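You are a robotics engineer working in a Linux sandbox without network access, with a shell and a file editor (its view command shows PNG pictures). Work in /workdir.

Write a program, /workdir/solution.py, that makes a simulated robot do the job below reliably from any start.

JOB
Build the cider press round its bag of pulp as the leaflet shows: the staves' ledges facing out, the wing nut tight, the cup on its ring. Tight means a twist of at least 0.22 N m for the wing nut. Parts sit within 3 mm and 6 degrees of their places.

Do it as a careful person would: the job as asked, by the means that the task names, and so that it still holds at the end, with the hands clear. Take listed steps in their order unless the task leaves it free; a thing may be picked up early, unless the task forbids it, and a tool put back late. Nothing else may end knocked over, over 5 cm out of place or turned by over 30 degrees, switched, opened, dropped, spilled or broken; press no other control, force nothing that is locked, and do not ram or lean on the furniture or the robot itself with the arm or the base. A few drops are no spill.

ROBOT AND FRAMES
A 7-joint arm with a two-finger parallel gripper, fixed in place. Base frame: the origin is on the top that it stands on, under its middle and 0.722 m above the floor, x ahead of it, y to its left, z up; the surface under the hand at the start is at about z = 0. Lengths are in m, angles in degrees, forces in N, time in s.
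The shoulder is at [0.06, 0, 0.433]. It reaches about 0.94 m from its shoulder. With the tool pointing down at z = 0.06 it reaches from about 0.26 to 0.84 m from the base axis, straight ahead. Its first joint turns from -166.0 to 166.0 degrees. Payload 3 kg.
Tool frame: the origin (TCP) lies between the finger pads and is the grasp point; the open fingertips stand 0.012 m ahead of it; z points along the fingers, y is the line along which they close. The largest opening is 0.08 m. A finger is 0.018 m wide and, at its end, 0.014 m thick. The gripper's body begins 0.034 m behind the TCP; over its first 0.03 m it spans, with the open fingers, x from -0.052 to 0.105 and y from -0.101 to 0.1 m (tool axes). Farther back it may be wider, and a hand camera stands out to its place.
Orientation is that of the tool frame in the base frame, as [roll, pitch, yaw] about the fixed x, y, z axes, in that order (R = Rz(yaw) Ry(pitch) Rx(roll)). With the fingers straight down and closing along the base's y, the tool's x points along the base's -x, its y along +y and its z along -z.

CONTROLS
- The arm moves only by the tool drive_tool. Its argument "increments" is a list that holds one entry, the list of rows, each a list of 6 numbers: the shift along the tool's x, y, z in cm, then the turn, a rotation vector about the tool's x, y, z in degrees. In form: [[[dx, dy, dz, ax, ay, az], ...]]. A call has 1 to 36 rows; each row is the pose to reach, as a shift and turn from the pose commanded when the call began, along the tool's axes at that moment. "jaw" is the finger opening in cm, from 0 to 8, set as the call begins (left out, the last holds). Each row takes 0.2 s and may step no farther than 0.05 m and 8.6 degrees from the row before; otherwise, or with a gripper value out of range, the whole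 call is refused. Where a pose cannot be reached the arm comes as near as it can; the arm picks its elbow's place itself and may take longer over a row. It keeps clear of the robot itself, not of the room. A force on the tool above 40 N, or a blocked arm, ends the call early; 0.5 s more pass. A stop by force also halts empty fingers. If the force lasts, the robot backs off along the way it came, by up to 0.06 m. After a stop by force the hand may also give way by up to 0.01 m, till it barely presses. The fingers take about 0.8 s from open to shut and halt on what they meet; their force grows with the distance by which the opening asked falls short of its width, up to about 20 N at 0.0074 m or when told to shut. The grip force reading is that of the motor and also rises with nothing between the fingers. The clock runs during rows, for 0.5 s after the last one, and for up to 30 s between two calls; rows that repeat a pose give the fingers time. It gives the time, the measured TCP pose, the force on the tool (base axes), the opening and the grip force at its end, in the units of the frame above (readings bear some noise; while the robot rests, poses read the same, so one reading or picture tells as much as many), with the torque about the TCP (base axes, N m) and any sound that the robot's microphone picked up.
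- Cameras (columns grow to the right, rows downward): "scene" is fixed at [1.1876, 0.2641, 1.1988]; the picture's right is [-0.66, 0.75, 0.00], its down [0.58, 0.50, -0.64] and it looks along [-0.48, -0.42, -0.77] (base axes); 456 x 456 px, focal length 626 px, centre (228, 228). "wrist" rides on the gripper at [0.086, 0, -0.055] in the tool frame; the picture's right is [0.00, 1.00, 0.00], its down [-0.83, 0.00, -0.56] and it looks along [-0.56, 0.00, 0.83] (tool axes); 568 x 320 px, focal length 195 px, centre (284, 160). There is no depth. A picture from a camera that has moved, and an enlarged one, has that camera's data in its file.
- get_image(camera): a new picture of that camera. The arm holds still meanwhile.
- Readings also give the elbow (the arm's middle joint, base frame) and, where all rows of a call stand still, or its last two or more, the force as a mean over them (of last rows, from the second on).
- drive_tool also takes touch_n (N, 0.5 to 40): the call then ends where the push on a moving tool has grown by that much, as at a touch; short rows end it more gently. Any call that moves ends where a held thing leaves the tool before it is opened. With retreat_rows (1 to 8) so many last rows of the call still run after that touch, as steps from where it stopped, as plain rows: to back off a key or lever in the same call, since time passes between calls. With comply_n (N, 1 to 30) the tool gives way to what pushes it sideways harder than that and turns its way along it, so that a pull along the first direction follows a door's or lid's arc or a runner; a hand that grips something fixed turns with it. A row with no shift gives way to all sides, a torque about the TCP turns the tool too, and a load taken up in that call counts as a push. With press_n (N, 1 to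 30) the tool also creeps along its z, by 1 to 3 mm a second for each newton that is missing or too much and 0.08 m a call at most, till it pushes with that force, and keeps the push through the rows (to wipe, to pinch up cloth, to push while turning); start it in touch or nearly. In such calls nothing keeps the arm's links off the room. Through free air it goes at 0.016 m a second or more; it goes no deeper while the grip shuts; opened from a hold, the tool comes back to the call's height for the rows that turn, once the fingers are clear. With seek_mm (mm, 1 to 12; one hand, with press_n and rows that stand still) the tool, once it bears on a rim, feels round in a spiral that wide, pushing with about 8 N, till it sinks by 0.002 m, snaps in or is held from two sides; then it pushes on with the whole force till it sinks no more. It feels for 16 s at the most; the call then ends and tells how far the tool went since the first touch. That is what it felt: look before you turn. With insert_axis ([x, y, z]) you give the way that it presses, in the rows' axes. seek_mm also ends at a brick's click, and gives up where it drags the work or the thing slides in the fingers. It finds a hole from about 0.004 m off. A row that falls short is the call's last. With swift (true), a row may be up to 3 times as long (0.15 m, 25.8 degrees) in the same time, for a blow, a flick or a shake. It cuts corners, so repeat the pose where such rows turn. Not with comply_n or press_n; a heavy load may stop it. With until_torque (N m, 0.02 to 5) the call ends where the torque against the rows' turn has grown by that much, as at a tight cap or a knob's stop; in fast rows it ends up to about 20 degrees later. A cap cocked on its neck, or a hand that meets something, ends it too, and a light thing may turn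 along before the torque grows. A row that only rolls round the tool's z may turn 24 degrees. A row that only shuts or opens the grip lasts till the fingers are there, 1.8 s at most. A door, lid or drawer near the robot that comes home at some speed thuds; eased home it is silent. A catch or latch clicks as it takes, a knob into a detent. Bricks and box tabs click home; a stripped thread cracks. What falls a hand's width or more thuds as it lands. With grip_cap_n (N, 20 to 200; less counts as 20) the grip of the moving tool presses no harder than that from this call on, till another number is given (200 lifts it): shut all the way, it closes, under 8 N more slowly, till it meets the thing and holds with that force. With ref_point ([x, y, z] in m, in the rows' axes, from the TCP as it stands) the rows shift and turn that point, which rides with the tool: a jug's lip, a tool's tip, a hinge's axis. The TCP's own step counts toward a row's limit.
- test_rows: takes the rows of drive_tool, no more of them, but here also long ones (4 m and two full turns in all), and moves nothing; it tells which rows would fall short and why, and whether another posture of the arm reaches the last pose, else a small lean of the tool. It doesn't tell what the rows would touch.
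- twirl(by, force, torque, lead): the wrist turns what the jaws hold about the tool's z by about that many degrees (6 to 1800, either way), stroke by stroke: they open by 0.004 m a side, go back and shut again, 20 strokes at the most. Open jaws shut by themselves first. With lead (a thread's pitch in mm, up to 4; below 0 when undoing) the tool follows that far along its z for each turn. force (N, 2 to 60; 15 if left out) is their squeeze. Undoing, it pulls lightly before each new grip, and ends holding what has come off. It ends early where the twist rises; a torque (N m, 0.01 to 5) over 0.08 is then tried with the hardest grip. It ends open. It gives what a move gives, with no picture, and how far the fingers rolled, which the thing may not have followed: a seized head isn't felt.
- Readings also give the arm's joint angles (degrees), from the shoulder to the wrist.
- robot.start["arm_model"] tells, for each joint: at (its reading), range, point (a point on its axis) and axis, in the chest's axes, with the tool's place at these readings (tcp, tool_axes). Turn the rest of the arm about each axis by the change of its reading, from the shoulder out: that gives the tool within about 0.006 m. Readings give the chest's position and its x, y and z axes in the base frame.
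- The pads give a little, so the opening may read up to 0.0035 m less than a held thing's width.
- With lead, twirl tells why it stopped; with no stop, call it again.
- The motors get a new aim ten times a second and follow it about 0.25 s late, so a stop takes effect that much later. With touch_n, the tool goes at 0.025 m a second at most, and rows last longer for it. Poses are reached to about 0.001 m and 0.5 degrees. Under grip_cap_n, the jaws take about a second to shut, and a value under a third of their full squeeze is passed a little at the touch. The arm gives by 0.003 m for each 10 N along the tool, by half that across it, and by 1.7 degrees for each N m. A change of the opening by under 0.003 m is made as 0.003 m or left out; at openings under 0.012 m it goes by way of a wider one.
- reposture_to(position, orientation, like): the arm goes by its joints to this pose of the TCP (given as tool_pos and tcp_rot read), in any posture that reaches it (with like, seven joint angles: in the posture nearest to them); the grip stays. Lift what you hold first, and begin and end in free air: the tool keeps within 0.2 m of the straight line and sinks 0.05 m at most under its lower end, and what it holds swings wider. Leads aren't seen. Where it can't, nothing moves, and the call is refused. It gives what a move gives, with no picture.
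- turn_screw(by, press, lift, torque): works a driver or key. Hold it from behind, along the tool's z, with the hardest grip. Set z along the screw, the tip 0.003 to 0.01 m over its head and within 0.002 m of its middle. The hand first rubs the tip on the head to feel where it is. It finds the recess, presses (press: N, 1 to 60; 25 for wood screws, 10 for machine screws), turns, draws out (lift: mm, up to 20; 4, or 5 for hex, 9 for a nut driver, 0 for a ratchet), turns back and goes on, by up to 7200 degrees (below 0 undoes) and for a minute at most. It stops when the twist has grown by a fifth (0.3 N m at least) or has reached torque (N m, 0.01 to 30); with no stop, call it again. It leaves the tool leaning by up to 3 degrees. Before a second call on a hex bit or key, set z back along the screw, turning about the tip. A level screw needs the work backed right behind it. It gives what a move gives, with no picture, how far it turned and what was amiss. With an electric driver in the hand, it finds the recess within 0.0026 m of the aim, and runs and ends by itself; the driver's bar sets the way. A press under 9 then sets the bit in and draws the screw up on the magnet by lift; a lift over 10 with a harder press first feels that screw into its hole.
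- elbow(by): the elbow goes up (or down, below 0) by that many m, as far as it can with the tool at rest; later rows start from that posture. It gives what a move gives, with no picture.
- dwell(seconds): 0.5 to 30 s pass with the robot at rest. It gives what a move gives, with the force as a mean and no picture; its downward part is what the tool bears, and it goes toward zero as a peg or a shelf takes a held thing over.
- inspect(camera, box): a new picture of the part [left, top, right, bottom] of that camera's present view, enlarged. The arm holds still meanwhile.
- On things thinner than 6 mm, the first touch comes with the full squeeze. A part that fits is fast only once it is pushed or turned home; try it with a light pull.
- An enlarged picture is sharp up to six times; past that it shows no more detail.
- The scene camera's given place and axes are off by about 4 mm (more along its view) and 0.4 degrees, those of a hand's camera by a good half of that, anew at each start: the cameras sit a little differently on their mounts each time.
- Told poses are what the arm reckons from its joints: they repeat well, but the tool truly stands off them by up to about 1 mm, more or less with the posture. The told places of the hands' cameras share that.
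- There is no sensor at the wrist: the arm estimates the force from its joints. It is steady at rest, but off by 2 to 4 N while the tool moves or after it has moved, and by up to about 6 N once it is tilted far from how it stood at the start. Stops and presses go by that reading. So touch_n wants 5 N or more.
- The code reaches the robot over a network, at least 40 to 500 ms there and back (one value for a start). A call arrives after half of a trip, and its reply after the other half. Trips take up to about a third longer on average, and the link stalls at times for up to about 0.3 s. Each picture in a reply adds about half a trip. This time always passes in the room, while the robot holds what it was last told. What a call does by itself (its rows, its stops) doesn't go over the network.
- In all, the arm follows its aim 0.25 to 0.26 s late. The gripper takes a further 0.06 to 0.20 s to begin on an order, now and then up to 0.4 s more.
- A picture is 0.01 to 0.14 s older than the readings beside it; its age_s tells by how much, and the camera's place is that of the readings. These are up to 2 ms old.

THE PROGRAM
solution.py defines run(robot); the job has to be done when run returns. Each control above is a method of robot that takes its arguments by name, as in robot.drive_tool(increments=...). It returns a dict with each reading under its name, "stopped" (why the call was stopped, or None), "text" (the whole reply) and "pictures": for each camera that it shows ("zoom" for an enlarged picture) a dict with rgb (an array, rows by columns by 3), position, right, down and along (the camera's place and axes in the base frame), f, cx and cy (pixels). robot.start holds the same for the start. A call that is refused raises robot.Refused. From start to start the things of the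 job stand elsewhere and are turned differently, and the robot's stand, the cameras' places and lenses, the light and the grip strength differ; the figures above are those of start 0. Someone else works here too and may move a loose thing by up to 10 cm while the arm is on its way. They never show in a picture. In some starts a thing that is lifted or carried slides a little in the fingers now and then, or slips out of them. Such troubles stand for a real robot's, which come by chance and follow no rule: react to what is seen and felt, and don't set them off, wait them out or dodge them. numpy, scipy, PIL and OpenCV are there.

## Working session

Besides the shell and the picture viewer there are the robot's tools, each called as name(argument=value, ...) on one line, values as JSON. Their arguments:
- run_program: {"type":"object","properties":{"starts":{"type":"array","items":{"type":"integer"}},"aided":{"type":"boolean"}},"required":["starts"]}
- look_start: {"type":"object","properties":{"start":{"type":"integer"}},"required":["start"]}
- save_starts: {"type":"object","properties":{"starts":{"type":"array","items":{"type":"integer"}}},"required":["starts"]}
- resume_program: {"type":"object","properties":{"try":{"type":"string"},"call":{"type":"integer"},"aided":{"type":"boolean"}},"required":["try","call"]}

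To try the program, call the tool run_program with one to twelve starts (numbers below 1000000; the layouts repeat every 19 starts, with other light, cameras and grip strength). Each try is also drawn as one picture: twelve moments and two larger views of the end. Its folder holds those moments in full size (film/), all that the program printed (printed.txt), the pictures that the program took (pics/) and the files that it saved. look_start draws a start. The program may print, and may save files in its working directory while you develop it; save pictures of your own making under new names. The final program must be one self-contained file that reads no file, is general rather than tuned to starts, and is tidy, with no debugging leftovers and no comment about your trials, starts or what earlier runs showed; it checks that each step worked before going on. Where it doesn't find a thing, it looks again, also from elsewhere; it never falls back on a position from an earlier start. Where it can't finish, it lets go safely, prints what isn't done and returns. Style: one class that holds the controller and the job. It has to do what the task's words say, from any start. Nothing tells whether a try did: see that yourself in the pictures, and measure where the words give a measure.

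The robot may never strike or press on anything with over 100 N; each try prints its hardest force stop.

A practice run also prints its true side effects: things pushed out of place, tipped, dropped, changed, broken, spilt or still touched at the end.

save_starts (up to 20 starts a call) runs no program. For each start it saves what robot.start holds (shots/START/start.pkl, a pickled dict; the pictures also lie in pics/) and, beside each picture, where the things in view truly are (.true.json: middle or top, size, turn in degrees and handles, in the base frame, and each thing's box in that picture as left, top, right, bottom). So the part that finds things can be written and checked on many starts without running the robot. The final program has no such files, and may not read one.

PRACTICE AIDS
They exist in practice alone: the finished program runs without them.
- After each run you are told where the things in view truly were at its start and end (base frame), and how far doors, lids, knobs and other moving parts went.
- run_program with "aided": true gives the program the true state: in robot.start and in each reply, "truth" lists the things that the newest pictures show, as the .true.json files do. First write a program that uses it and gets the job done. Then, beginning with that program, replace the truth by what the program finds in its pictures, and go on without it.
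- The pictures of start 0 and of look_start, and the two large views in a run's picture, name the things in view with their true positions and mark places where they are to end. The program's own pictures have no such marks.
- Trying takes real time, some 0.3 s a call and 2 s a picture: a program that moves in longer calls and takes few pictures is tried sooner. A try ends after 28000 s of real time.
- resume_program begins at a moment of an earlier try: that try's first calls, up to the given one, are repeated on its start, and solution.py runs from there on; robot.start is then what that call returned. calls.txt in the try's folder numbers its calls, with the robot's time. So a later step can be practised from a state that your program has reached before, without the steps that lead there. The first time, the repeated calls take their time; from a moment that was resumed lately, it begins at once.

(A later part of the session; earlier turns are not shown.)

resume_program(try="029_start80", call=857, aided=true)

```text
start 80: the program ran to its end; ended at 1530 s after 54 calls; force stops 0; side effects: none; picture: runs/035_start80/film.png
truly, at the start (base frame, m): press stand middle [0.472, 0.158, 0.12], turned 104.0 degrees; stave middle [0.732, 0.325, 0.062], turned -96.0 degrees; stave middle [0.73, 0.502, 0.062], turned -27.0 degrees; stave middle [0.642, 0.244, 0.062], turned -120.0 degrees; stave middle [0.664, 0.07, 0.062], turned 81.0 degrees; stave middle [0.572, 0.484, 0.007], turned 19.0 degrees; stave middle [0.769, 0.376, 0.062], turned 121.0 degrees; stave middle [0.691, 0.491, 0.062], turned -21.0 degrees; stave middle [0.677, 0.336, 0.062], turned -130.0 degrees; hoop middle [0.815, 0.196, 0.017], turned 172.0 degrees; half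 plate middle [0.324, 0.028, 0.023], turned -134.0 degrees; half plate middle [0.267, -0.03, 0.023], turned -134.0 degrees; packing block middle [0.376, -0.236, 0.019], turned 42.0 degrees; packing block middle [0.47, -0.108, 0.019], turned -128.0 degrees; iron disc middle [0.171, -0.192, 0.015], turned 50.0 degrees; enamel cup middle [0.264, -0.123, 0.027], turned -134.0 degrees
truly, at the end (base frame, m): press stand middle [0.484, 0.15, 0.12], turned 93.0 degrees; stave middle [0.482, 0.183, 0.128], turned -177.0 degrees; stave middle [0.44, 0.163, 0.128], turned -131.0 degrees; stave middle [0.445, 0.078, 0.128], turned -42.0 degrees; stave middle [0.526, 0.167, 0.128], turned 139.0 degrees; stave middle [0.531, 0.081, 0.128], turned 48.0 degrees; stave middle [0.426, 0.12, 0.128], turned -87.0 degrees; stave middle [0.546, 0.126, 0.128], turned 93.0 degrees; hoop middle [0.487, 0.122, 0.166], turned 93.0 degrees; half plate middle [0.483, 0.153, 0.169], turned 94.0 degrees; half plate middle [0.487, 0.093, 0.169], turned -87.0 degrees; packing block middle [0.504, 0.126, 0.193], turned 93.0 degrees; packing block middle [0.468, 0.123, 0.193], turned 93.0 degrees; iron disc middle [0.486, 0.123, 0.209], turned 81.0 degrees; enamel cup middle [0.265, -0.124, 0.027], turned -134.0 degrees; wing nut middle [0.485, 0.123, 0.228], turned -100.0 degrees
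```

```bash
cd /workdir && grep -v "\[view" $(ls -d runs/*|tail -1)/log.txt | cut -c1-300
```

```text
start q7 -82 T [0.   0.   0.29] 0.0285  nut -84.4 lag 0.0 z 206.5 (0.81) pres 473,157,120/104 half 472,159,169/105 488,101,169/-76 pack 463,127,193/105 498,137,193/105 iron 481,131,209/92
6.9 None [-0.27, -0.02, 0.59] 97.5 0.0289
open q7 98 T [0.02 0.09 0.13] 0.04  nut 134.4 lag 40.2 z 205.3 (0.81) pres 474,156,120/104 half 472,159,169/105 488,100,169/-76 pack 463,127,193/104 498,136,193/104 iron 481,130,209/92
[0.15, 0.25, 1.59] 116.7 0.0337
open q7 118 T [0.01 0.02 0.06] 0.0396  nut 111.4 lag 49.1 z 205.6 (0.78) pres 474,156,120/104 half 472,159,169/105 488,100,169/-76 pack 463,127,193/104 498,136,193/104 iron 481,130,209/92
shut q7 117 T [-0.01  0.08  1.07] 0.034  nut 110.8 lag 47.1 z 205.9 (0.77) 
step q7 116 T [0.12 0.11 1.73] 0.034  nut 109.4 lag 47.6 z 205.4 (0.79) 
step q7 116 T [0.02 0.25 1.89] 0.0352  nut 107.7 lag 48.5 z 205.5 (0.78) 
step q7 116 T [0.07 0.04 1.96] 0.0363  nut 105.7 lag 49.6 z 205.6 (0.77) 
step q7 116 T [0.1  0.02 1.89] 0.037  nut 103.9 lag 50.5 z 205.6 (0.77) 
step q7 116 T [0.08 0.04 2.1 ] 0.0381  nut 102.2 lag 51.7 z 205.4 (0.76) 
step q7 116 T [0.24 0.09 2.13] 0.0392  nut 99.8 lag 52.3 z 205.8 (0.79) 
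step q7 115 T [ 0.1  -0.01  2.21] 0.04  nut 97.3 lag 52.8 z 205.7 (0.79) 
step q7 115 T [ 0.13 -0.06  2.46] 0.0403  nut 95.0 lag 53.2 z 205.7 (0.78) 
step q7 116 T [-0.13 -0.02  1.63] 0.0407  nut 90.6 lag 53.1 z 206.0 (0.78) 
step q7 115 T [0.15 0.07 2.23] 0.0411  nut 88.9 lag 53.4 z 206.0 (0.75) 
step q7 117 T [0.   0.14 1.23] 0.0377  nut 81.3 lag 50.3 z 206.1 (0.78) 
step q7 116 T [0.03 0.11 1.52] 0.0377  nut 80.6 lag 50.4 z 206.4 (0.77) 
step q7 116 T [0.03 0.22 1.53] 0.0377  nut 79.8 lag 50.4 z 206.1 (0.76) 
step q7 116 T [0.09 0.21 1.39] 0.0374  nut 79.4 lag 50.1 z 206.2 (0.77) 
back q7 30 T [-0.19  0.18 -0.45] 0.0303  nut 139.5 lag 23.4 z 206.2 (0.44) 
free q7 32 T [-0.4   0.02 -0.13] 0.0292  nut 133.9 lag 20.2 z 207.8 (0.52) 
free q7 34 T [-0.04  0.26  0.5 ] 0.0292  nut 133.2 lag 21.4 z 208.2 (0.53) 
free q7 37 T [0.06 0.04 0.59] 0.0296  nut 134.8 lag 25.9 z 207.8 (0.44) 
free q7 40 T [0.02 0.08 0.55] 0.03  nut 127.8 lag 22.1 z 208.0 (0.44) 
free q7 43 T [-0.07  0.1   0.49] 0.03  nut 128.3 lag 25.4 z 207.6 (0.48) 
```

```bash
cd /workdir && cat > dev/resume.txt <<'E'
/workdir/runs/029_start80/state15.pk
self.move(*self.rolls(100,PITCH),swing=8); self.jaws(0.04); self.move(self.aim@shift(z=-0.03),self.aim@shift(z=-0.03)@turn(Z,-180),self.aim@turn(Z,-180),stride=0.008) if 0 else None
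self.jaws(0)
for k in range(7): self.move(self.aim@turn(Z,3)); say('free')
self.move(self.aim@turn(Z,32),swing=17); r=self.reply; self.jaws(0.04); log(r['ft_torque'],r['joint angles'][6],r['width']); say('open')
self.move(self.aim@turn(Z,14)); self.jaws(0); say('shut')
for k in range(9): self.move(self.aim@turn(Z,3)); say('step')
self.jaws(0.04); say('open')
E
python3 dev/build.py x_tight
```

```text
2268 lines
```

resume_program(try="029_start80", call=857, aided=true)

```text
start 80: the program ran to its end; ended at 1519 s after 45 calls; force stops 0; side effects: none; picture: runs/036_start80/film.png
truly, at the start (base frame, m): press stand middle [0.472, 0.158, 0.12], turned 104.0 degrees; stave middle [0.732, 0.325, 0.062], turned -96.0 degrees; stave middle [0.73, 0.502, 0.062], turned -27.0 degrees; stave middle [0.642, 0.244, 0.062], turned -120.0 degrees; stave middle [0.664, 0.07, 0.062], turned 81.0 degrees; stave middle [0.572, 0.484, 0.007], turned 19.0 degrees; stave middle [0.769, 0.376, 0.062], turned 121.0 degrees; stave middle [0.691, 0.491, 0.062], turned -21.0 degrees; stave middle [0.677, 0.336, 0.062], turned -130.0 degrees; hoop middle [0.815, 0.196, 0.017], turned 172.0 degrees; half plate middle [0.324, 0.028, 0.023], turned -134.0 degrees; half plate middle [0.267, -0.03, 0.023], turned -134.0 degrees; packing block middle [0.376, -0.236, 0.019], turned 42.0 degrees; packing block middle [0.47, -0.108, 0.019], turned -128.0 degrees; iron disc middle [0.171, -0.192, 0.015], turned 50.0 degrees; enamel cup middle [0.264, -0.123, 0.027], turned -134.0 degrees
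truly, at the end (base frame, m): press stand middle [0.473, 0.156, 0.12], turned 104.0 degrees; stave middle [0.465, 0.188, 0.128], turned -166.0 degrees; stave middle [0.428, 0.161, 0.128], turned -121.0 degrees; stave middle [0.511, 0.182, 0.128], turned 150.0 degrees; stave middle [0.532, 0.099, 0.128], turned 59.0 degrees; stave middle [0.422, 0.115, 0.128], turned -76.0 degrees; stave middle [0.539, 0.145, 0.128], turned 104.0 degrees; hoop middle [0.48, 0.13, 0.166], turned 104.0 degrees; half plate middle [0.472, 0.159, 0.169], turned 105.0 degrees; half plate middle [0.488, 0.1, 0.169], turned -76.0 degrees; packing block middle [0.498, 0.136, 0.193], turned 104.0 degrees; packing block middle [0.463, 0.126, 0.193], turned 104.0 degrees; iron disc middle [0.481, 0.13, 0.209], turned 92.0 degrees; enamel cup middle [0.265, -0.124, 0.027], turned -134.0 degrees; wing nut middle [0.48, 0.13, 0.228], turned -55.0 degrees; green work board middle [0.593, 0.038, 0.013], turned -134.0 degrees
```

```bash
cd /workdir && grep -v "\[view" $(ls -d runs/*|tail -1)/log.txt | cut -c1-300
```

```text
free q7 21 T [-0.1   0.01  0.21] 0.0285  nut 172.8 lag -0.1 z 205.8 (0.82) 
free q7 24 T [-0.1   0.17  0.29] 0.0285  nut 169.7 lag -0.1 z 205.6 (0.80) 
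free q7 27 T [-0.09 -0.15  0.12] 0.0285  nut 166.9 lag -0.1 z 205.7 (0.79) 
free q7 30 T [-0.01  0.15  0.06] 0.0285  nut 163.7 lag -0.1 z 205.6 (0.80) 
free q7 33 T [-0.03 -0.31 -0.01] 0.0285  nut 160.8 lag -0.1 z 205.7 (0.79) 
free q7 36 T [0.06 0.38 0.1 ] 0.0285  nut 157.7 lag -0.1 z 205.8 (0.78) 
free q7 39 T [-0.15  0.03  0.21] 0.0285  nut 154.7 lag -0.1 z 205.8 (0.80) 
[-0.23, 0.34, 0.35] 71.2 0.0296
open q7 71 T [0.01 0.06 0.1 ] 0.0396  nut 132.2 lag 9.4 z 205.5 (0.81) pres 473,156,120/104 half 472,159,169/105 488,100,169/-76 pack 463,127,193/104 498,136,193/104 iron 481,130,209/92
shut q7 84 T [0.12 0.28 0.14] 0.03  nut 132.3 lag 23.7 z 205.4 (0.82) 
step q7 86 T [-0.17  0.08  0.36] 0.0296  nut 132.3 lag 26.3 z 205.5 (0.82) 
step q7 90 T [-0.09  0.22  0.13] 0.0296  nut 132.2 lag 29.1 z 205.4 (0.82) 
step q7 93 T [0.05 0.17 0.24] 0.0292  nut 132.2 lag 32.3 z 205.6 (0.80) 
step q7 96 T [0.03 0.35 0.17] 0.0285  nut 132.4 lag 35.6 z 205.6 (0.79) 
step q7 98 T [-0.08 -0.08  0.56] 0.0289  nut 131.9 lag 37.0 z 205.4 (0.78) 
step q7 101 T [-0.01  0.16  0.65] 0.0289  nut 131.4 lag 39.6 z 205.9 (0.78) 
step q7 103 T [-0.25  0.13  0.78] 0.0292  nut 130.4 lag 41.2 z 205.8 (0.78) 
step q7 106 T [-0.04  0.05  0.86] 0.0292  nut 127.5 lag 41.5 z 205.7 (0.77) 
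step q7 109 T [-0.06 -0.1   1.11] 0.0292  nut 125.6 lag 42.0 z 205.7 (0.77) 
open q7 111 T [ 0.01 -0.13  0.2 ] 0.0403  nut 125.2 lag 43.5 z 205.4 (0.81) pres 473,156,120/104 half 472,159,169/105 488,100,169/-76 pack 463,126,193/104 498,136,193/104 iron 481,130,209/92
```

```bash
cd /workdir && cat > /tmp/e1.py <<'E'
import sys; sys.path.insert(0,'/workdir/dev'); from ed import *
cut('p8_job','    def wind(self):','    def hover(self','''    def wind(self):
        """Turns the gripped nut on to the end of the wrist's stroke, unless the twist rises."""
        self.move(*self.rolls(STROKE[1] - self.joints[6], PITCH), swing=5.2, until_torque=0.6)
        log("    wound", bool(self.stopped), self.force, self.torque, self.joints[6], self.width)

''')
cut('p8_job','    def tighten(self, nut):','    def measure_placed(','''    def tighten(self, nut):
        """Turns the nut down till the fingers slide round its hub, which takes about twice the twist that is asked.

        The last strokes are short and quick, so that the parts under the nut have no time to creep.
        """
        grip = next(grip for grip in grips_for(nut.name) if grip.final)
        off = inverse(nut.pose @ grip.pose) @ self.aim
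        if np.linalg.norm(off[:2, 3]) > 0.01 or angle(off[:3, 2], Z) > 5:
            self.hover([nut.pose @ grip.pose @ turn(Z, a) for a in range(0, 360, 30)], self.clutter(nut))
        driven, stalls, wary = False, 0, 0
        for _ in range(70):
            self.move(*self.rolls(STROKE[0] - self.joints[6]), swing=8)
            self.above, expected = self.aim, bearing(nut.pose[:3, 0])
            self.measure_placed(nut, [make_thing(nut.name, nut.pose @ turn(Z, lag)) for lag in range(0, 180, 15)], 1.7, 6)
            self.check_seat(nut)
            low = (inverse(self.stand.pose) @ nut.pose)[2, 3] < NUT_LOW
            stalls = stalls + 1 if driven and 6 < (bearing(nut.pose[:3, 0]) - expected) % 180 < 160 else 0
            log("    lag", (bearing(nut.pose[:3, 0]) - expected + 20) % 180 - 20, low, stalls, wary)
            if stalls > (0 if low else 1):
                self.tight = True
                return
            tool = min((nut.pose @ turn(Z, a) @ grip.pose for a in (0, 180)), key=lambda t: gap(t, self.aim)[1])
            self.jaws(0.04)
            self.move(tool @ shift(z=-0.03), tool @ shift(z=-0.008), stride=0.008)
            if self.feel(tool, 0.003, 8) > 0.003:
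                raise Mishap("the fingers met something on their way to the wing nut")
            self.jaws(0)
            tool, driven = self.tool, abs(self.width - grip.width) < 0.004
            if driven and (low or stalls or wary):
                self.move(self.aim @ turn(Z, 36), swing=20)
                log("    nudged", self.torque, self.width)
            elif driven:
                self.wind()
            driven, wary = driven and not self.stopped, 3 if self.stopped else max(wary - 1, 0)
            nut.pose = self.tool @ inverse(tool) @ nut.pose
            self.jaws(0.04)
            self.move(self.aim @ shift(z=-0.03), stride=0.008)
        raise Impasse("the wing nut does not come tight")

''')
sub('p6_control','PITCH, STROKE, TIGHT = 1.6 * MM, (-80, 100), 0.45','PITCH, STROKE, NUT_LOW = 1.6 * MM, (-80, 100), 207.5 * MM')
sub('p8_job','refit(part, views, self.others(part), leeway(1.5, 1, 0.7, 2), self.random)','refit(part, views, self.others(part), leeway(2.2, 1, 0.7, 3), self.random)')
E
python3 /tmp/e1.py; grep -n "TIGHT" dev/p*.py; cat tools/res.sh; cat dev/resume.py; grep -n "## state" runs/029_start84/log.txt | tail -4; awk 'NR>=640 && NR<=720 {printf "%s:%s:%s ", $1, $2, substr($4,1,2)}' runs/029_start84/calls.txt
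```

```text
#!/bin/bash
# res.sh run state : prepares a resume from that state, prints the call number
cd /workdir; R=$(ls -d runs/$1*|head -1); echo /workdir/$R/state$(printf %02d $2).pk > dev/resume.txt
python3 dev/build.py resume $3
T=$(grep "## state $2 " $R/log.txt | awk '{print $5}'); echo $R time $T; grep -F " $T" $R/calls.txt | cut -c1-100 | tail -2


def _load(job):
    d=pickle.load(open(open('/workdir/dev/resume.txt').readline().strip(),'rb'))
    job.mount=d['mount']; job.things=[]
    for name,at,seat in d['things']:
        t=make_thing(name,at); t.seat=LEAFLET[seat[0]] if seat else None; job.things.append(t)
    job.mat=next(t for t in job.things if t.name=='mat'); job.stand=next(t for t in job.things if t.name=='stand'); job.footing=d.get('footing',job.stand.pose)
    if d['held']: job.held=job.things[d['held'][0]]; job.hold=job.known_hold=d['hold']; job.grip=d['grip']
    exec(''.join(open('/workdir/dev/resume.txt').readlines()[1:]),globals(),dict(job=job))
CiderPress.take_stock=_load
def _at(job,name,near,p,e):
    t=min((t for t in job.loose() if t.name==name),key=lambda t:np.linalg.norm(t.pose[:2,3]-np.array(near)*MM)); t.pose=pose(np.array(p)*MM,Rotation.from_euler('xyz',e,degrees=True).as_matrix())
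def _only(job,*ks):
    job.build=None
    for k in ks: job.fill(LEAFLET[k])
    raise Impasse('test over')
_init=CiderPress.__init__
def _init2(job,robot):
    robot.start.update(pickle.load(open(open('/workdir/dev/resume.txt').readline().strip(),'rb'))['start']); _init(job,robot)
CiderPress.__init__=_init2
628:## state 14 time 839.8 cpu 64
777:## state 15 time 1235.6 cpu 70
825:## state 16 time 1301.6 cpu 77
848:## state 17 time 1314.8 cpu 79
640:848.1:in 641:848.2:in 642:850.1:dr 643:850.2:in 644:851.3:dr 645:854.0:dr 646:855.4:dr 647:857.8:dr 648:857.9:in 649:860.4:re 650:862.2:re 651:864.8:re 652:864.9:in 653:865.1:in 654:865.9:dr 655:870.9:dr 656:872.1:dr 657:873.3:dr 658:873.4:in 659:873.5:in 660:874.4:dr 661:875.6:dr 662:875.6:in 663:875.8:in 664:879.5:dr 665:885.1:dr 666:889.1:dr 667:892.7:dr 668:896.3:dr 669:899.9:dr 670:903.5:dr 671:904.9:dr 672:906.5:dr 673:907.6:dr 674:907.7:in 675:907.9:in 676:913.3:dr 677:913.4:in 678:913.6:in 679:914.7:dr 680:917.7:dr 681:918.9:dr 682:920.1:dr 683:924.0:dr 684:927.8:dr 685:931.8:dr 686:935.4:dr 687:936.8:dr 688:938.2:dr 689:943.6:dr 690:943.7:in 691:943.8:in 692:944.9:dr 693:946.3:dr 694:947.5:dr 695:948.5:dr 696:952.5:dr 697:956.0:dr 698:959.6:dr 699:963.6:dr 700:965.0:dr 701:966.4:dr 702:971.8:dr 703:971.9:in 704:972.0:in 705:973.1:dr 706:974.5:dr 707:975.7:dr 708:976.9:dr 709:980.5:dr 710:984.8:dr 711:989.3:dr 712:993.7:dr 713:995.1:dr 714:996.5:dr 715:1001.9:dr 716:1002.0:in 717:1002.1:in 718:1003.3:dr 719:1004.7:dr 720:1005.9:dr 
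```

```bash
cd /workdir && tools/res.sh 029_start84 14; grep "## state 14 " runs/029_start75/log.txt; grep -F " $(grep '## state 14 ' runs/029_start75/log.txt | awk '{print $5}')" runs/029_start75/calls.txt
```

```text
2269 lines
runs/029_start84 time 839.8
633 839.8 s drive_tool
## state 14 time 875.6 cpu 62
626 875.6 s drive_tool
```

resume_program(try="029_start84", call=633)

```text
start 84: the program ran to its end; ended at 1305 s after 294 calls; force stops 0; side effects: none; picture: runs/037_start84/film.png
truly, at the start (base frame, m): press stand middle [0.299, 0.347, 0.12], turned -90.0 degrees; stave middle [0.136, 0.78, 0.062], turned -128.0 degrees; stave middle [0.141, 0.672, 0.062], turned -163.0 degrees; stave middle [0.204, 0.812, 0.062], turned 122.0 degrees; stave middle [0.33, 0.568, 0.062], turned -164.0 degrees; stave middle [0.418, 0.543, 0.062], turned 41.0 degrees; stave middle [0.073, 0.464, 0.016], turned -26.0 degrees; stave middle [0.455, 0.426, 0.062], turned -40.0 degrees; stave middle [0.459, 0.619, 0.062], turned -8.0 degrees; hoop middle [0.351, 0.743, 0.017], turned 79.0 degrees; half plate middle [0.12, 0.294, 0.021], turned 89.0 degrees; half plate middle [0.209, 0.074, 0.023], turned -90.0 degrees; packing block middle [0.152, 0.377, 0.019], turned -110.0 degrees; packing block middle [0.389, 0.098, 0.019], turned -105.0 degrees; iron disc middle [0.266, -0.004, 0.015], turned 12.0 degrees; enamel cup middle [0.251, -0.104, 0.027], turned -12.0 degrees
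truly, at the end (base frame, m): press stand middle [0.3, 0.348, 0.12], turned -90.0 degrees; stave middle [0.299, 0.315, 0.128], turned -1.0 degrees; stave middle [0.3, 0.435, 0.128], turned 180.0 degrees; stave middle [0.343, 0.418, 0.128], turned 135.0 degrees; stave middle [0.343, 0.332, 0.128], turned 44.0 degrees; stave middle [0.24, 0.375, 0.128], turned -90.0 degrees; stave middle [0.257, 0.333, 0.128], turned -45.0 degrees; stave middle [0.257, 0.418, 0.128], turned -135.0 degrees; stave middle [0.361, 0.375, 0.128], turned 90.0 degrees; hoop middle [0.301, 0.376, 0.166], turned -90.0 degrees; half plate middle [0.301, 0.406, 0.169], turned 90.0 degrees; half plate middle [0.304, 0.344, 0.169], turned -89.0 degrees; packing block middle [0.283, 0.375, 0.193], turned 93.0 degrees; packing block middle [0.319, 0.376, 0.193], turned 94.0 degrees; iron disc middle [0.301, 0.376, 0.209], turned 71.0 degrees; enamel cup middle [0.299, 0.257, 0.045], turned -43.0 degrees
Not done: half plate not in its place.
```

```bash
cd /workdir && grep -E "lag|wound|nudged|final|Setb|Stop|done|built" $(ls -d runs/*|tail -1)/log.txt | cut -c1-130 | tail -48; tools/res.sh 029_start75 14
```

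```text
    lag 0.14 False 0 0
    wound False [-4.1 -7.6  2.6] [ 0.92  0.46 -0.01] 98.8 0.0286
    lag -0.6 False 0 0
    wound False [-5.8 -2.6  3.1] [ 0.43 -0.12  0.07] 99.1 0.0286
    lag -0.25 False 0 0
    wound False [-2.1  2.8 -0.5] [-0.48 -0.16 -0.05] 99.2 0.0286
    lag -0.4 False 0 0
    wound False [ 0.6 -7.9  1.5] [0.14 0.69 0.13] 99.4 0.0286
    lag -0.47 False 0 0
    wound False [-3.3 -3.8  1.3] [-0.12 -0.06  0.16] 99.2 0.0286
    lag -0.24 False 0 0
    wound False [-2.9 -4.7  2.6] [ 0.35  0.21 -0.12] 99.2 0.0286
    lag -0.25 True 0 0
    nudged [-0.33 -0.16 -0.08] 0.0286
    lag 0.0222 True 0 0
    nudged [-0.15 -0.42  0.03] 0.0286
    lag 0.0791 True 0 0
    nudged [ 0.03 -0.17  0.01] 0.0286
    lag 0.1 True 0 0
    nudged [ 0.33 -0.39  0.23] 0.0286
    lag 0.11 True 0 0
    nudged [-0.64 -0.16 -0.1 ] 0.0286
    lag -0.11 True 0 0
    nudged [ 0.01 -0.05  0.11] 0.0286
    lag 0.3 True 0 0
    nudged [ 0.24 -0.1   0.06] 0.0286
    lag -0.51 True 0 0
    nudged [ 0.13 -0.56  0.09] 0.0286
    lag -0.23 True 0 0
    nudged [0.23 0.44 0.22] 0.0292
    lag 6.21 True 1 0
  final hoop [  0.3   2.5 147.7][ -1.    0.8 179.8] [0.0024, 1.26] 0.78 318.88
  final half plate [  2.6   3.5 145.8][-0.3 -0.2  1. ] [0.0047, 1.09] 0.8 91.89
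  final half plate [ -1.8   1.1 146.1][   0.1   -0.6 -179.7] [0.0016, 0.62] 0.81 95.37
  final wing nut [  0.1   0.2 205.2][  0.3  -0.1 142. ] [0.0006, 0.31] 0.84 198.45
  final cup [118.9   0.1  17.8][ -0.3   0.6 156.5] [0.0018, 0.68] 0.85 122.66
  final disc [ -0.2   1.3 193.3][  -0.2   -0.1 -115.9] [0.0014, 0.22] 0.87 102.69
  final block [ -0.9  19.1 172.8][-0.9  0.1  4.1] [0.0017, 4.19] 0.85 86.67
  final block [  0.8 -16.2 173.4][   1.5   -0.1 -176.6] [0.0022, 3.7] 0.86 82.44
  final stave [ 43.2 -42.5  65.5][ -0.   -0.3 -44.1] [0.0006, 0.94] 0.83 110.68
  final stave [43.4 42.9 65.5][-0.1  0.8 44.6] [0.0011, 0.95] 0.77 75.15
  final stave [ 0.4 61.4 65.6][-0.2  0.1 89.7] [0.0008, 0.38] 0.82 72.64
  final stave [ -0.  -61.5  65.6][ -0.1  -0.9 -89.9] [0.0001, 0.93] 0.83 82.33
  final stave [-61.7   0.4  66.2][  0.2  -1.3 179.7] [0.0007, 1.33] 0.8 63.79
  final stave [60.5 -0.  65.9][ 0.  -0.  -0.8] [0.0004, 0.84] 0.79 78.1
  final stave [-43.5  43.1  65.7][  0.1  -0.1 135.3] [0.0005, 0.3] 0.79 103.25
  final stave [-43.6 -42.5  65.6][  -0.2   -0.4 -135.2] [0.0006, 0.46] 0.76 103.83
Not done: half plate not in its place.
2269 lines
runs/029_start75 time 875.6
626 875.6 s drive_tool
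```

resume_program(try="029_start75", call=626)

```text
start 75: the program ran to its end; ended at 1420 s after 345 calls; force stops 0; side effects: none; picture: runs/038_start75/film.png
truly, at the start (base frame, m): press stand middle [0.453, 0.034, 0.12], turned -135.0 degrees; stave middle [0.63, 0.318, 0.062], turned -120.0 degrees; stave middle [0.368, 0.16, 0.062], turned 69.0 degrees; stave middle [0.437, 0.206, 0.062], turned -146.0 degrees; stave middle [0.252, 0.165, 0.016], turned -29.0 degrees; stave middle [0.54, 0.34, 0.062], turned -94.0 degrees; stave middle [0.699, 0.428, 0.062], turned 46.0 degrees; stave middle [0.428, 0.323, 0.016], turned -158.0 degrees; stave middle [0.66, 0.366, 0.062], turned -113.0 degrees; hoop middle [0.797, 0.293, 0.017], turned 20.0 degrees; half plate middle [0.078, -0.241, 0.023], turned -63.0 degrees; half plate middle [0.194, -0.094, 0.023], turned -135.0 degrees; packing block middle [0.281, -0.056, 0.019], turned -80.0 degrees; packing block middle [0.251, 0.051, 0.019], turned 50.0 degrees; iron disc middle [0.38, -0.172, 0.015], turned 23.0 degrees; enamel cup middle [0.19, -0.187, 0.027], turned -135.0 degrees
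truly, at the end (base frame, m): press stand middle [0.453, 0.034, 0.12], turned -136.0 degrees; stave middle [0.516, 0.095, 0.128], turned 134.0 degrees; stave middle [0.533, 0.052, 0.128], turned 89.0 degrees; stave middle [0.472, -0.008, 0.128], turned -1.0 degrees; stave middle [0.413, 0.053, 0.128], turned -91.0 degrees; stave middle [0.431, 0.096, 0.128], turned -136.0 degrees; stave middle [0.43, 0.01, 0.128], turned -46.0 degrees; stave middle [0.474, 0.113, 0.128], turned 179.0 degrees; stave middle [0.515, 0.01, 0.128], turned 44.0 degrees; hoop middle [0.473, 0.053, 0.166], turned -136.0 degrees; half plate middle [0.494, 0.073, 0.169], turned 45.0 degrees; half plate middle [0.452, 0.032, 0.169], turned -136.0 degrees; packing block middle [0.486, 0.04, 0.193], turned 44.0 degrees; packing block middle [0.461, 0.063, 0.193], turned 44.0 degrees; iron disc middle [0.473, 0.052, 0.209], turned -77.0 degrees; enamel cup middle [0.389, -0.029, 0.045], turned -145.0 degrees
Setback: the cup slipped out of the fingers.
The press is built and its wing nut is tight.
```

```bash
cd /workdir && grep -E "lag|wound|nudged|final [hbdw]|Setb|Stop|done|built" $(ls -d runs/*|tail -1)/log.txt | cut -c1-130 | tail -18
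```

```text
    lag -0.25 True 0 0
    nudged [-0.01  0.11 -0.11] 0.0285
    lag 0.0997 True 0 0
    nudged [-0.09 -0.18 -0.08] 0.0285
    lag -0.17 True 0 0
    nudged [0.19 0.49 0.11] 0.0285
    lag -0.15 True 0 0
    nudged [-0.12  0.42  0.14] 0.03
    lag 15.04 True 1 0
Setback: the cup slipped out of the fingers.
  final hoop [ -0.9   1.4 150.3][ -0.4   0.4 179.8] [0.002, 0.58] 0.67 365.0
  final half plate [  0.4   0.8 145.9][   0.3    0.6 -179.9] [0.0011, 0.66] 0.73 88.61
  final half plate [  1.4   0.6 145.6][ 0.4  0.1 -0.6] [0.0013, 0.73] 0.75 97.27
  final wing nut [  0.7   0.2 205.1][  0.1   0.  100.3] [0.0007, 0.0986] 0.82 202.12
  final disc [  1.    1.  193.1][-0.   0.  80.2] [0.0015, 0.0477] 0.78 78.11
  final block [  0.2  18.8 173.3][-0.1  1.  -0.9] [0.001, 1.33] 0.77 108.29
  final block [  1.8 -15.8 173.3][ -0.4  -0.1 179.7] [0.0029, 0.51] 0.77 94.28
The press is built and its wing nut is tight.
```

```bash
cd /workdir && cat > dev/x_watch.py <<'E'


_note=CiderPress.note; _last=[None]
def _note2(self,reply):
    _note(self,reply)
    if reply is self.robot.start: return
    T={}
    for t in self.robot.get_image(camera='scene').get('truth',[]):
        if t['name'][:4] in ('pack','iron','pres','half'): T.setdefault(t['name'][:4],[]).append('%d,%d,%d/%d'%(*np.round(1000*np.array(t['centre'])),t['yaw']))
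    s=' '.join(k+' '+' '.join(sorted(v)) for k,v in sorted(T.items()))
    log('@@',reply['time'],'w',self.width,'tool',(1000*self.tool[:3,3]).round(),s if s!=_last[0] else ''); _last[0]=s
CiderPress.note=_note2
E
tools/res.sh 029_start84 15 x_watch; cat >> dev/resume.txt <<'E'
job.move(job.aim@turn(Z,18),swing=20); _n2=CiderPress.note; CiderPress.note=_note; job.move(job.aim@turn(Z,36),swing=20); CiderPress.note=_n2; job.jaws(0.04); job.move(job.aim@shift(z=-0.03),stride=0.008); job.above=job.aim; job.tight=True
job.note(job.robot.dwell(seconds=5)); job.note(job.robot.dwell(seconds=5))
E
```

```text
2281 lines
runs/029_start84 time 1235.6
828 1235.6 s drive_tool
```

resume_program(try="029_start84", call=814, aided=true)

```text
start 84: the program ran to its end; ended at 1330 s after 137 calls; force stops 0; side effects: none; picture: runs/039_start84/film.png
truly, at the start (base frame, m): press stand middle [0.299, 0.347, 0.12], turned -90.0 degrees; stave middle [0.136, 0.78, 0.062], turned -128.0 degrees; stave middle [0.141, 0.672, 0.062], turned -163.0 degrees; stave middle [0.204, 0.812, 0.062], turned 122.0 degrees; stave middle [0.33, 0.568, 0.062], turned -164.0 degrees; stave middle [0.418, 0.543, 0.062], turned 41.0 degrees; stave middle [0.073, 0.464, 0.016], turned -26.0 degrees; stave middle [0.455, 0.426, 0.062], turned -40.0 degrees; stave middle [0.459, 0.619, 0.062], turned -8.0 degrees; hoop middle [0.351, 0.743, 0.017], turned 79.0 degrees; half plate middle [0.12, 0.294, 0.021], turned 89.0 degrees; half plate middle [0.209, 0.074, 0.023], turned -90.0 degrees; packing block middle [0.152, 0.377, 0.019], turned -110.0 degrees; packing block middle [0.389, 0.098, 0.019], turned -105.0 degrees; iron disc middle [0.266, -0.004, 0.015],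 turned 12.0 degrees; enamel cup middle [0.251, -0.104, 0.027], turned -12.0 degrees
truly, at the end (base frame, m): press stand middle [0.3, 0.348, 0.12], turned -90.0 degrees; stave middle [0.3, 0.315, 0.128], turned 0.0 degrees; stave middle [0.3, 0.436, 0.128], turned -179.0 degrees; stave middle [0.343, 0.419, 0.128], turned 135.0 degrees; stave middle [0.344, 0.333, 0.128], turned 45.0 degrees; stave middle [0.24, 0.375, 0.128], turned -89.0 degrees; stave middle [0.258, 0.333, 0.128], turned -45.0 degrees; stave middle [0.257, 0.418, 0.128], turned -135.0 degrees; stave middle [0.361, 0.376, 0.128], turned 90.0 degrees; hoop middle [0.302, 0.376, 0.166], turned -89.0 degrees; half plate middle [0.301, 0.406, 0.169], turned 91.0 degrees; half plate middle [0.304, 0.345, 0.169], turned -89.0 degrees; packing block middle [0.283, 0.375, 0.193], turned 95.0 degrees; packing block middle [0.319, 0.377, 0.193], turned 95.0 degrees; iron disc middle [0.301, 0.376, 0.209], turned 72.0 degrees; enamel cup middle [0.3, 0.259, 0.045], turned -37.0 degrees
Setback: the top of the press is out of reach.
Setback: the top of the press is out of reach.
Setback: the top of the press is out of reach.
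Setback: the top of the press is out of reach.
Not done: half plate not in its place.
```

```bash
cd /workdir && grep -E "^@@|final half" $(ls -d runs/*|tail -1)/log.txt | cut -c1-170 | head -70
```

```text
@@ 1212.3 w 0.0286 tool [301. 375. 236.] half 301,346,169/-90 301,407,169/91 iron 300,377,209/68 pack 282,377,193/91 318,376,193/91 pres 300,348,120/-90
@@ 1214.4 w 0.0405 tool [302. 375. 236.] half 301,407,169/91 302,345,169/-89 iron 300,377,209/69 pack 282,376,193/92 318,376,193/92 pres 300,348,120/-90
@@ 1216.0 w 0.0405 tool [301. 376. 266.] 
@@ 1221.7 w 0.0405 tool [301. 376. 266.] 
@@ 1227.3 w 0.0405 tool [301. 376. 266.] 
@@ 1228.7 w 0.0765 tool [301. 376. 266.] 
@@ 1229.6 w 0.0765 tool [301. 376. 266.] 
@@ 1230.5 w 0.0765 tool [301. 376. 266.] 
@@ 1231.4 w 0.0765 tool [301. 376. 266.] 
@@ 1239.4 w 0.0724 tool [301. 376. 266.] 
@@ 1242.4 w 0.0724 tool [499.  95. 489.] 
@@ 1245.1 w 0.0724 tool [471. -99. 364.] 
@@ 1248.0 w 0.0724 tool [ 307. -150.  153.] 
@@ 1250.8 w 0.0724 tool [ 340. -183.  262.] 
@@ 1252.4 w 0.0724 tool [ 281. -145.  122.] 
@@ 1254.4 w 0.0724 tool [ 265. -119.   70.] 
@@ 1255.7 w 0.0724 tool [ 258. -113.   53.] 
@@ 1258.6 w 0.0724 tool [ 252. -105.   35.] 
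@@ 1260.4 w 0.0517 tool [ 252. -105.   35.] half 301,407,169/91 303,344,169/-89 iron 300,376,209/71 pack 283,376,193/93 319,377,193/93 pres 300,348,120/-90
@@ 1262.2 w 0.0517 tool [ 251. -105.  106.] half 301,407,169/91 304,344,169/-88 iron 301,376,209/72 pack 283,375,193/94 319,377,193/95 pres 300,348,120/-90
@@ 1265.7 w 0.0517 tool [407. -36. 162.] 
@@ 1267.5 w 0.0517 tool [421.  91. 203.] 
@@ 1269.2 w 0.0517 tool [350. 214. 228.] 
@@ 1270.7 w 0.0517 tool [351. 220. 206.] 
@@ 1272.1 w 0.0517 tool [300. 213. 123.] 
@@ 1273.3 w 0.0517 tool [302. 214. 124.] 
@@ 1275.2 w 0.0517 tool [303. 228.  62.] 
@@ 1276.5 w 0.0517 tool [302. 226.  58.] 
@@ 1277.8 w 0.0517 tool [303. 227.  62.] 
@@ 1279.1 w 0.0517 tool [302. 226.  57.] 
@@ 1280.4 w 0.0517 tool [304. 225.  61.] 
@@ 1281.8 w 0.0517 tool [302. 224.  56.] 
@@ 1285.0 w 0.0517 tool [302. 255.  57.] 
@@ 1287.3 w 0.0517 tool [302. 255.  53.] half 301,407,169/91 304,344,169/-88 iron 301,376,209/72 pack 283,375,193/95 319,377,193/95 pres 300,348,120/-90
@@ 1288.5 w 0.0595 tool [302. 255.  53.] 
@@ 1290.2 w 0.0595 tool [307. 241.  79.] 
@@ 1291.7 w 0.0595 tool [315. 208. 140.] 
@@ 1293.3 w 0.0595 tool [305. 241.  79.] 
@@ 1296.0 w 0.0595 tool [301. 255.  53.] 
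@@ 1297.7 w 0.0517 tool [301. 255.  54.] half 301,407,169/91 304,344,169/-89 iron 301,376,209/72 pack 283,375,193/95 319,377,193/95 pres 300,348,120/-90
@@ 1299.0 w 0.0517 tool [301. 257.  54.] 
@@ 1300.1 w 0.0598 tool [301. 257.  54.] half 301,406,169/91 304,345,169/-89 iron 301,376,209/72 pack 283,375,193/95 319,377,193/95 pres 300,348,120/-90
@@ 1301.8 w 0.0598 tool [304. 243.  79.] 
@@ 1303.2 w 0.0598 tool [313. 209. 141.] 
@@ 1306.0 w 0.0598 tool [371. 226. 294.] 
@@ 1308.0 w 0.0598 tool [535. 325. 352.] 
@@ 1310.2 w 0.0598 tool [389. 424. 287.] 
@@ 1312.9 w 0.0598 tool [253. 518. 250.] 
@@ 1316.1 w 0.0598 tool [162. 425. 256.] 
@@ 1318.0 w 0.0598 tool [311. 344. 310.] 
  final half plate [  2.2   3.3 145.8][-0.8  0.4  1. ] [0.0045, 1.35] 0.72 103.78
  final half plate [ -1.8   0.9 145.9][   0.1   -0.8 -179.6] [0.0015, 0.89] 0.77 91.52
@@ 1321.8 w 0.0598 tool [342. 495. 392.] 
@@ 1323.7 w 0.0598 tool [121. 496. 339.] 
@@ 1326.0 w 0.0598 tool [218. 338. 407.] 
@@ 1328.3 w 0.0598 tool [468. 293. 368.] 
```

```bash
cd /workdir && cat dev/t_final.py | head -30; ls runs | cut -c1-3 | uniq -c | tr '\n' ' '; sed -n 95,112p dev/p4b_grips.py | cut -c1-200; grep -n "half plate\|\"block\"\|\"disc\"\|bag" dev/p4_shapes.py | cut -c1-220
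```

```text
"""t_final.py RUNDIRS : the stack before the nut and at the end (wide search)"""
import sys; sys.path.insert(0,'/workdir/dev')
from t_views import *
import re
for run in sys.argv[1:]:
    if not os.path.exists(run+'/log.txt'): continue
    L=open(run+'/log.txt').read()
    if '  final' not in L: continue
    ns=[int(n) for n in re.findall(r'\[view (\d+)',L[L.index('  final'):])][:4]; rng=np.random.default_rng(0)
    V=[getview(run,n)[0] for n in ns]; _,T,O,_=getview(run,ns[0]); O=O+T; st=next(t for t in O if t.name=='stand')
    P=[t for t in T if t.name in('half plate','block','disc')]; P.sort(key=lambda t:(t.name,-(inverse(st.pose)@t.pose@pose(t.shape.centre))[:2,3]@[1,.5]))
    for k in range(2):
        for t in P: refit(t,V,O,leeway(2.5,.3,.3,3),rng)
    out=[]
    for t in P:
        q=inverse(st.pose)@t.pose; out.append('%s %4.1f %5.1f'%(t.name[0],q[0,3]*1e3,q[1,3]*1e3)+(' %4.1f'%((bearing(q[:3,0])+90)%180-90) if t.name!='disc' else '')+' .%02d'%(100*t.support))
    print(run[5:],' | '.join(out))
     12 019       8 020      10 021       4 022      10 023       1 024       1 025       1 026       1 027      12 028      12 029       1 030       1 031       1 032       1 033       1 034       1 035       1 036       1 037       1 038       1 039 
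    return Record(name=name, pose=at(0), ways=[[at(offset) for offset in [*way, end]] for way in ways],
                  twins=[turn(Z, a) for a in range(0, 360, symmetry)])


LEAFLET = [
    *[seat("stave", yaw, (60.7, 0, 65.5), 360, [(3, 0, 112), (0, 0, 22)], [(22, 0, 45), (0, 0, 22)])
      for yaw in (0, 90, 180, 270, 45, 135, 225, 315)],
    seat("hoop", 0, (0, 0, 148.5), 180, [(0, 0, 90), (0, 0, 28)]),
    *[seat("half plate", yaw, (0.3, 0, 146.3), 360, [(4.5, 0, 60), (0.4, 0, 29)]) for yaw in (0, 180)],
    *[seat("block", yaw, (0, 18, 173.7), 180, [(0, 5, 55), (0, 2.5, 8)], end=(0, 2.5, 0)) for yaw in (0, 180)],
    seat("disc", 0, (0, 0, 194), 20, [(0, 0, 60), (0, 0, 33)]),
    seat("wing nut", 0, (0, 0, 216), 30, [(0, 0, 44), (0, 0, 11)]),
    seat("cup", 0, (117, 0, 18.5), 5, *[[far * heading(side) + 70 * Z, near * heading(side) + 3.5 * Z, 3.5 * Z]
                                        for near, far, sides in ((32, 45, (0, -30, 30)), (34, 60, (-55, 55)), (46, 78, (-77, 77)))
                                        for side in sides]),
]

45:    "half plate": make_shape([lathe((51.2, 0), (51.2, 11), sides=20, start=-82.2, end=82.2),
47:    "block": make_shape([box(-43, 43, -10, 10, 0, 20)]),
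48:    "disc": make_shape([lathe((28, 0), (28, 12))], circles=[(0, 12, 6.9, 1), (0, 0, 6.9, -1)]),
```

```bash
cd /workdir && export OMP_NUM_THREADS=1 OPENBLAS_NUM_THREADS=1; cat > dev/t_creep.py <<'E'
import sys; sys.path.insert(0,'/workdir/dev')
from t_views import *
import re
def row(run):
    L=open(run+'/log.txt').read()
    if '  final' not in L or not os.path.exists(run+'/state14.pk'): return
    ns=[int(n) for n in re.findall(r'\[view (\d+)',L[L.index('  final'):])][:4]; rng=np.random.default_rng(0)
    V=[getview(run,n)[0] for n in ns]; _,T,O,_=getview(run,ns[0]); O=O+T; st=next(t for t in O if t.name=='stand')
    key=lambda n,q:(n,-(q@pose(SHAPES[n].centre))[:2,3]@[1,.5])
    P=[t for t in T if t.name in('half plate','block','disc')]; P.sort(key=lambda t:key(t.name,inverse(st.pose)@t.pose))
    for k in range(2):
        for t in P: refit(t,V,O,leeway(2.5,.3,.3,3),rng)
    d=pickle.load(open(run+'/state14.pk','rb')); S=next(p for n,p,s in d['things'] if n=='stand')
    B=sorted([(n,inverse(S)@p) for n,p,s in d['things'] if n in('half plate','block','disc')],key=lambda e:key(*e))
    if len(P)!=5: return
    out=[]
    for t,(n,b) in zip(P,B):
        q=inverse(st.pose)@t.pose; f=lambda q:(q[0,3]*1e3,q[1,3]*1e3,(bearing(q[:3,0])+90)%180-90)
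        if n=='half plate': out.append('%4.1f %4.1f %4.1f > %4.1f %4.1f %4.1f'%(*f(b),*f(q)))
        elif n=='block': out.append('%4.1f>%4.1f'%(f(b)[2],f(q)[2]))
    print(run[5:].replace('_start','/'),' | '.join(out),flush=True)
for run in sys.argv[1:]:
    try: row(run)
    except Exception as e: print(run,repr(e))
E
(timeout 500 python3 dev/t_creep.py runs/029* runs/027* > /tmp/c1.txt &  timeout 500 python3 dev/t_creep.py runs/028* runs/023* > /tmp/c2.txt; wait); cat /tmp/c1.txt /tmp/c2.txt
```

```text
029/75 -0.4> 1.5 | -0.2> 4.7 |  0.6 -0.5  0.2 >  3.9  0.2  0.9 | -0.8  0.3  0.2 > -0.6 -0.1 -0.0
029/76 -0.2> 1.3 |  0.2> 1.1 |  0.8  0.3  0.4 >  0.9  0.6  0.4 | -1.0 -0.1 -0.2 > -0.7 -0.5  0.2
029/77  0.8> 1.1 |  0.3> 0.6 | -0.0 -0.0  0.6 > -0.3  1.0  1.0 | -1.3  0.4 -0.0 > -0.4  1.0  0.7
029/78  0.6> 0.9 |  0.1> 1.1 |  0.4 -0.9  0.6 >  0.7 -1.0  0.3 | -0.1  0.6  0.2 > -0.3  0.8  0.1
029/79  0.1> 0.2 | -0.4>-0.5 |  0.7 -0.4 -0.1 > -0.6  0.5  0.3 |  0.2  1.1  0.4 > -1.9  1.6  0.5
029/80 -0.2> 0.0 | -0.1> 0.5 |  0.3  0.1  0.5 >  0.9  0.2  0.5 | -0.8 -0.4 -0.2 > -0.9 -0.9 -0.2
029/81  0.1> 1.0 | -0.0> 0.4 |  0.4 -0.5 -0.2 >  1.0 -0.0 -0.1 | -1.8 -0.4  0.4 > -0.7 -1.0  1.1
029/82  0.5> 1.0 |  0.7> 1.1 |  0.4  0.1 -0.2 >  0.6  0.2 -0.3 | -0.9 -0.1  0.1 > -0.7 -0.0 -0.3
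029/83  0.1> 0.4 | -0.0> 0.5 |  0.6 -0.8 -0.1 >  0.8  0.2  0.0 | -1.0 -0.3 -0.2 > -1.4 -0.6 -0.4
029/84 -1.1> 3.1 |  0.2> 5.4 |  0.8  0.7  0.1 >  2.9  2.8  2.4 | -1.0  0.9  0.2 > -0.9  1.1  0.3
029/85 -0.0> 0.3 | -0.2> 0.2 |  0.7  0.1  0.1 >  0.8  0.2 -0.0 | -0.9 -0.7 -0.0 > -2.1  0.7 -0.3
029/86  0.4> 1.2 |  0.3> 1.0 |  0.5  0.5 -0.1 >  0.8  0.8 -0.3 | -0.6  0.4  0.4 >  0.1 -0.6 -0.1
027/61  0.2>-0.4 | -0.2>-0.3 |  0.6 -0.6 -0.1 >  1.0 -1.2  0.5 |  0.1 -0.2 -0.6 > -0.9 -0.5 -0.3
028/63  0.2> 0.3 |  0.2>-0.2 |  0.8 -0.9  0.2 >  1.1 -0.0  0.6 | -1.3 -0.4 -0.4 > -1.0  0.1 -0.8
028/64  0.6> 0.5 | -0.5> 0.1 |  0.1 -1.0  0.3 >  0.4 -1.1  0.3 | -0.8  0.1 -0.1 > -0.4 -0.5 -0.6
028/68  0.2> 1.1 |  0.8> 1.8 |  0.1 -0.1  0.0 >  0.4  0.5 -0.2 | -1.3 -0.7  0.3 > -1.6 -0.7  0.2
028/69 -0.1> 0.0 | -0.2>-0.2 |  0.1  0.2  0.2 >  0.3  0.7  0.1 | -1.2 -0.3  0.2 > -0.9  0.0  0.1
028/70  0.0> 0.4 |  0.5> 0.6 |  0.9  0.6 -0.3 >  1.3  1.0 -0.3 | -0.3  0.1  0.0 > -0.5  0.3  0.3
028/71 -1.8>-1.8 | -0.5>-0.8 | -0.5 -0.2  0.6 > -0.6 -0.3  0.1 | -1.2  0.8  0.0 > -1.6  0.8 -0.4
028/73  0.2> 0.6 | -0.1> 0.0 |  0.8 -0.3 -0.2 >  0.8 -0.3 -0.1 | -1.7 -0.3 -0.2 > -1.6 -0.3 -0.1
028/74 -0.2> 0.1 |  0.3> 0.8 |  1.6 -0.2  0.5 >  1.4 -0.3  0.2 | -0.4  0.0  0.3 > -1.3  0.6  0.6
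023/53  0.0>-1.2 |  0.0> 1.3 |  1.2  0.9  0.2 >  1.8  1.4  0.4 | -2.2  0.8 -0.1 > -1.8  0.4  0.2
023/54 -0.3>-0.1 |  0.3> 0.7 |  1.6  0.3 -0.2 >  1.9  0.4 -0.4 | -1.7  0.8  0.4 > -0.8  0.6  0.6
023/56 -0.4>-0.8 |  0.2> 1.7 |  0.9  0.6 -0.3 >  2.7  2.2 -0.8 | -1.7  0.7  0.1 > -1.7  1.2  0.5
023/57  0.3>-0.4 | -0.4>-0.8 |  1.0  0.5 -0.3 >  1.5  0.0 -0.2 | -0.8 -0.4  0.3 > -0.4 -0.5  0.8
023/58 -0.1>-1.1 | -0.2> 0.2 |  1.2  0.2 -0.1 >  1.6 -0.2  0.5 | -2.0  0.5 -0.1 > -1.8  0.5  0.6
023/59 -0.1>-2.2 | -0.2> 0.2 |  3.3 -0.8 -0.3 >  3.5  1.4 -0.9 | -0.7 -0.1  0.5 > -1.1  1.1  0.6
023/60  0.4> 3.9 | -0.1> 0.2 |  2.4 -0.6 -0.1 >  2.4 -0.5  0.2 | -0.2 -0.3 -0.3 > -0.6 -0.2 -0.0
```

```bash
cd /workdir && python3 - <<'E'
import sys,glob,os; sys.path.insert(0,'/workdir/dev')
from t_views import *
for r in sorted(glob.glob('runs/029*')+glob.glob('runs/028*')+glob.glob('runs/023*')+glob.glob('runs/027*')):
    if not os.path.exists(r+'/state14.pk'): continue
    d=pickle.load(open(r+'/state14.pk','rb')); S=next(p for n,p,s in d['things'] if n=='stand'); f=d['footing'] if 'footing' in d else S
    e=Rotation.from_matrix(S[:3,:3]).as_euler('xyz',degrees=True)
    D=next(inverse(S)@p for n,p,s in d['things'] if n=='disc'); H=next(inverse(S)@p for n,p,s in d['things'] if n=='hoop')
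    B=[(inverse(S)@p)[:2,3]*1e3 for n,p,s in d['things'] if n=='block']; B.sort(key=lambda b:-b[1])
    print(r[5:].replace('_start','/'),e.round(1),'z %.1f'%(S[2,3]*1e3),'disc',(D[:2,3]*1e3).round(1),'blocks',B[0].round(1),B[1].round(1))
E
```

```text
023/53 [ -0.1   0.  -89.8] z 9.3 disc [-0.1  0.2] blocks [-0.1 19.1] [ -0.2 -18.8]
023/54 [ -0.    0.  -91.2] z 9.1 disc [-0.6 -0.3] blocks [-0.  18.8] [  0.4 -18.7]
023/56 [   0.     0.  -135.3] z 9.1 disc [ 0.5 -0.5] blocks [ 0.2 19.4] [  0.4 -18.2]
023/57 [ -0.1  -0.1 179.3] z 9.2 disc [1.3 0.7] blocks [-0.6 19.8] [ -1.  -18.4]
023/58 [  0.1  -0.  -90.9] z 9.5 disc [-0.3 -0.5] blocks [-0.  19.6] [  0.2 -19.3]
023/59 [ -0.7   1.6 159.3] z 7.6 disc [0.5 0.4] blocks [-0.4 19.5] [ -0.5 -18.4]
023/60 [  0.4   2.3 145.1] z 6.7 disc [ 0.8 -0.3] blocks [ 0.4 18.5] [  1.1 -19.3]
023/61 [  0.1  -0.1 104.6] z 9.7 disc [-0.6 -0.2] blocks [-1.3 19.1] [  0.9 -18.9]
027/61 [  0.1  -0.1 104.6] z 9.0 disc [-0.2  0. ] blocks [-0.7 18.3] [ -0.3 -17.6]
028/63 [  0.1   0.1 -90.5] z 9.2 disc [-0.5  0.4] blocks [ 0.1 18.1] [ -0.8 -17.5]
028/64 [   1.3    0.  -152.6] z 6.8 disc [-0.7 -0.2] blocks [ 0.7 16.9] [  1.1 -18.2]
028/65 [ -0.  -0. -90.] z 9.3 disc [0.3 0.2] blocks [ 0.9 17.8] [  0.6 -17.3]
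028/67 [  0.   -0.  -89.3] z 8.7 disc [-0.2  0.3] blocks [ 0.1 17.5] [ -0.6 -17.7]
028/68 [   0.     0.  -136.2] z 9.5 disc [-0.1  0.1] blocks [ 0.2 17.5] [  0.2 -17.5]
028/69 [  0.1  -0.  -89.9] z 9.0 disc [0.4 0.4] blocks [ 0.1 17.2] [ -0.3 -18.1]
028/70 [ 0.  -0.  -1.2] z 8.7 disc [ 0.3 -0.1] blocks [-0.  17.7] [  0.6 -17.3]
028/71 [  -0.1    0.  -134.2] z 9.1 disc [-0.6  0.5] blocks [-0.5 17.1] [ -1.  -17.3]
028/73 [ -0.   -0.  -91.2] z 9.5 disc [ 0.7 -0.3] blocks [-0.5 18.1] [ -0.2 -17.6]
028/74 [  0.1  -0.  -90. ] z 9.4 disc [ 0.3 -0.2] blocks [-0.6 18.3] [  0.3 -17.2]
029/75 [  -0.1   -0.  -135.4] z 9.1 disc [-0.4 -0.1] blocks [-0.1 18. ] [ -0.7 -17.6]
029/76 [  0.   0. 179.] z 9.4 disc [-0.5 -0.6] blocks [-0.4 19. ] [ -0.1 -17.4]
029/77 [  0.1   0.1 -90.8] z 8.6 disc [-0.4 -0.1] blocks [ 0.1 17.9] [  0.9 -17.9]
029/78 [ -0.7   1.7 159.5] z 7.3 disc [-0.4  0.7] blocks [ 0.3 17.1] [  0.6 -18.2]
029/79 [  0.4   2.3 145.2] z 6.0 disc [0.4 0.2] blocks [-0.8 17.3] [  0.8 -18. ]
029/80 [  0.1  -0.  104.6] z 9.2 disc [ 0.  -0.5] blocks [ 0.5 17.7] [  0.  -17.9]
029/81 [  0.1   0.  179.5] z 9.1 disc [-0.5 -0.2] blocks [-0.  17.3] [ -0.2 -18.6]
029/82 [  0.    0.1 -90.6] z 9.0 disc [-0.3  0.3] blocks [ 0.  16.9] [  1.6 -18.6]
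029/83 [   1.4    0.1 -152.8] z 7.4 disc [-0.4 -0.5] blocks [ 0.1 18.2] [ -0.3 -17.3]
029/84 [  0.    0.1 -90.1] z 8.5 disc [-0.7 -0.2] blocks [-0.5 17.5] [ -0.2 -17.8]
029/85 [  -0.1   -0.  -133.6] z 9.3 disc [0.4 0.6] blocks [-0.3 18.4] [ -0.  -17.3]
029/86 [ -0.    0.1 -89.4] z 8.3 disc [-1.3  0.1] blocks [-0.7 18.1] [ -0.6 -17.3]
```

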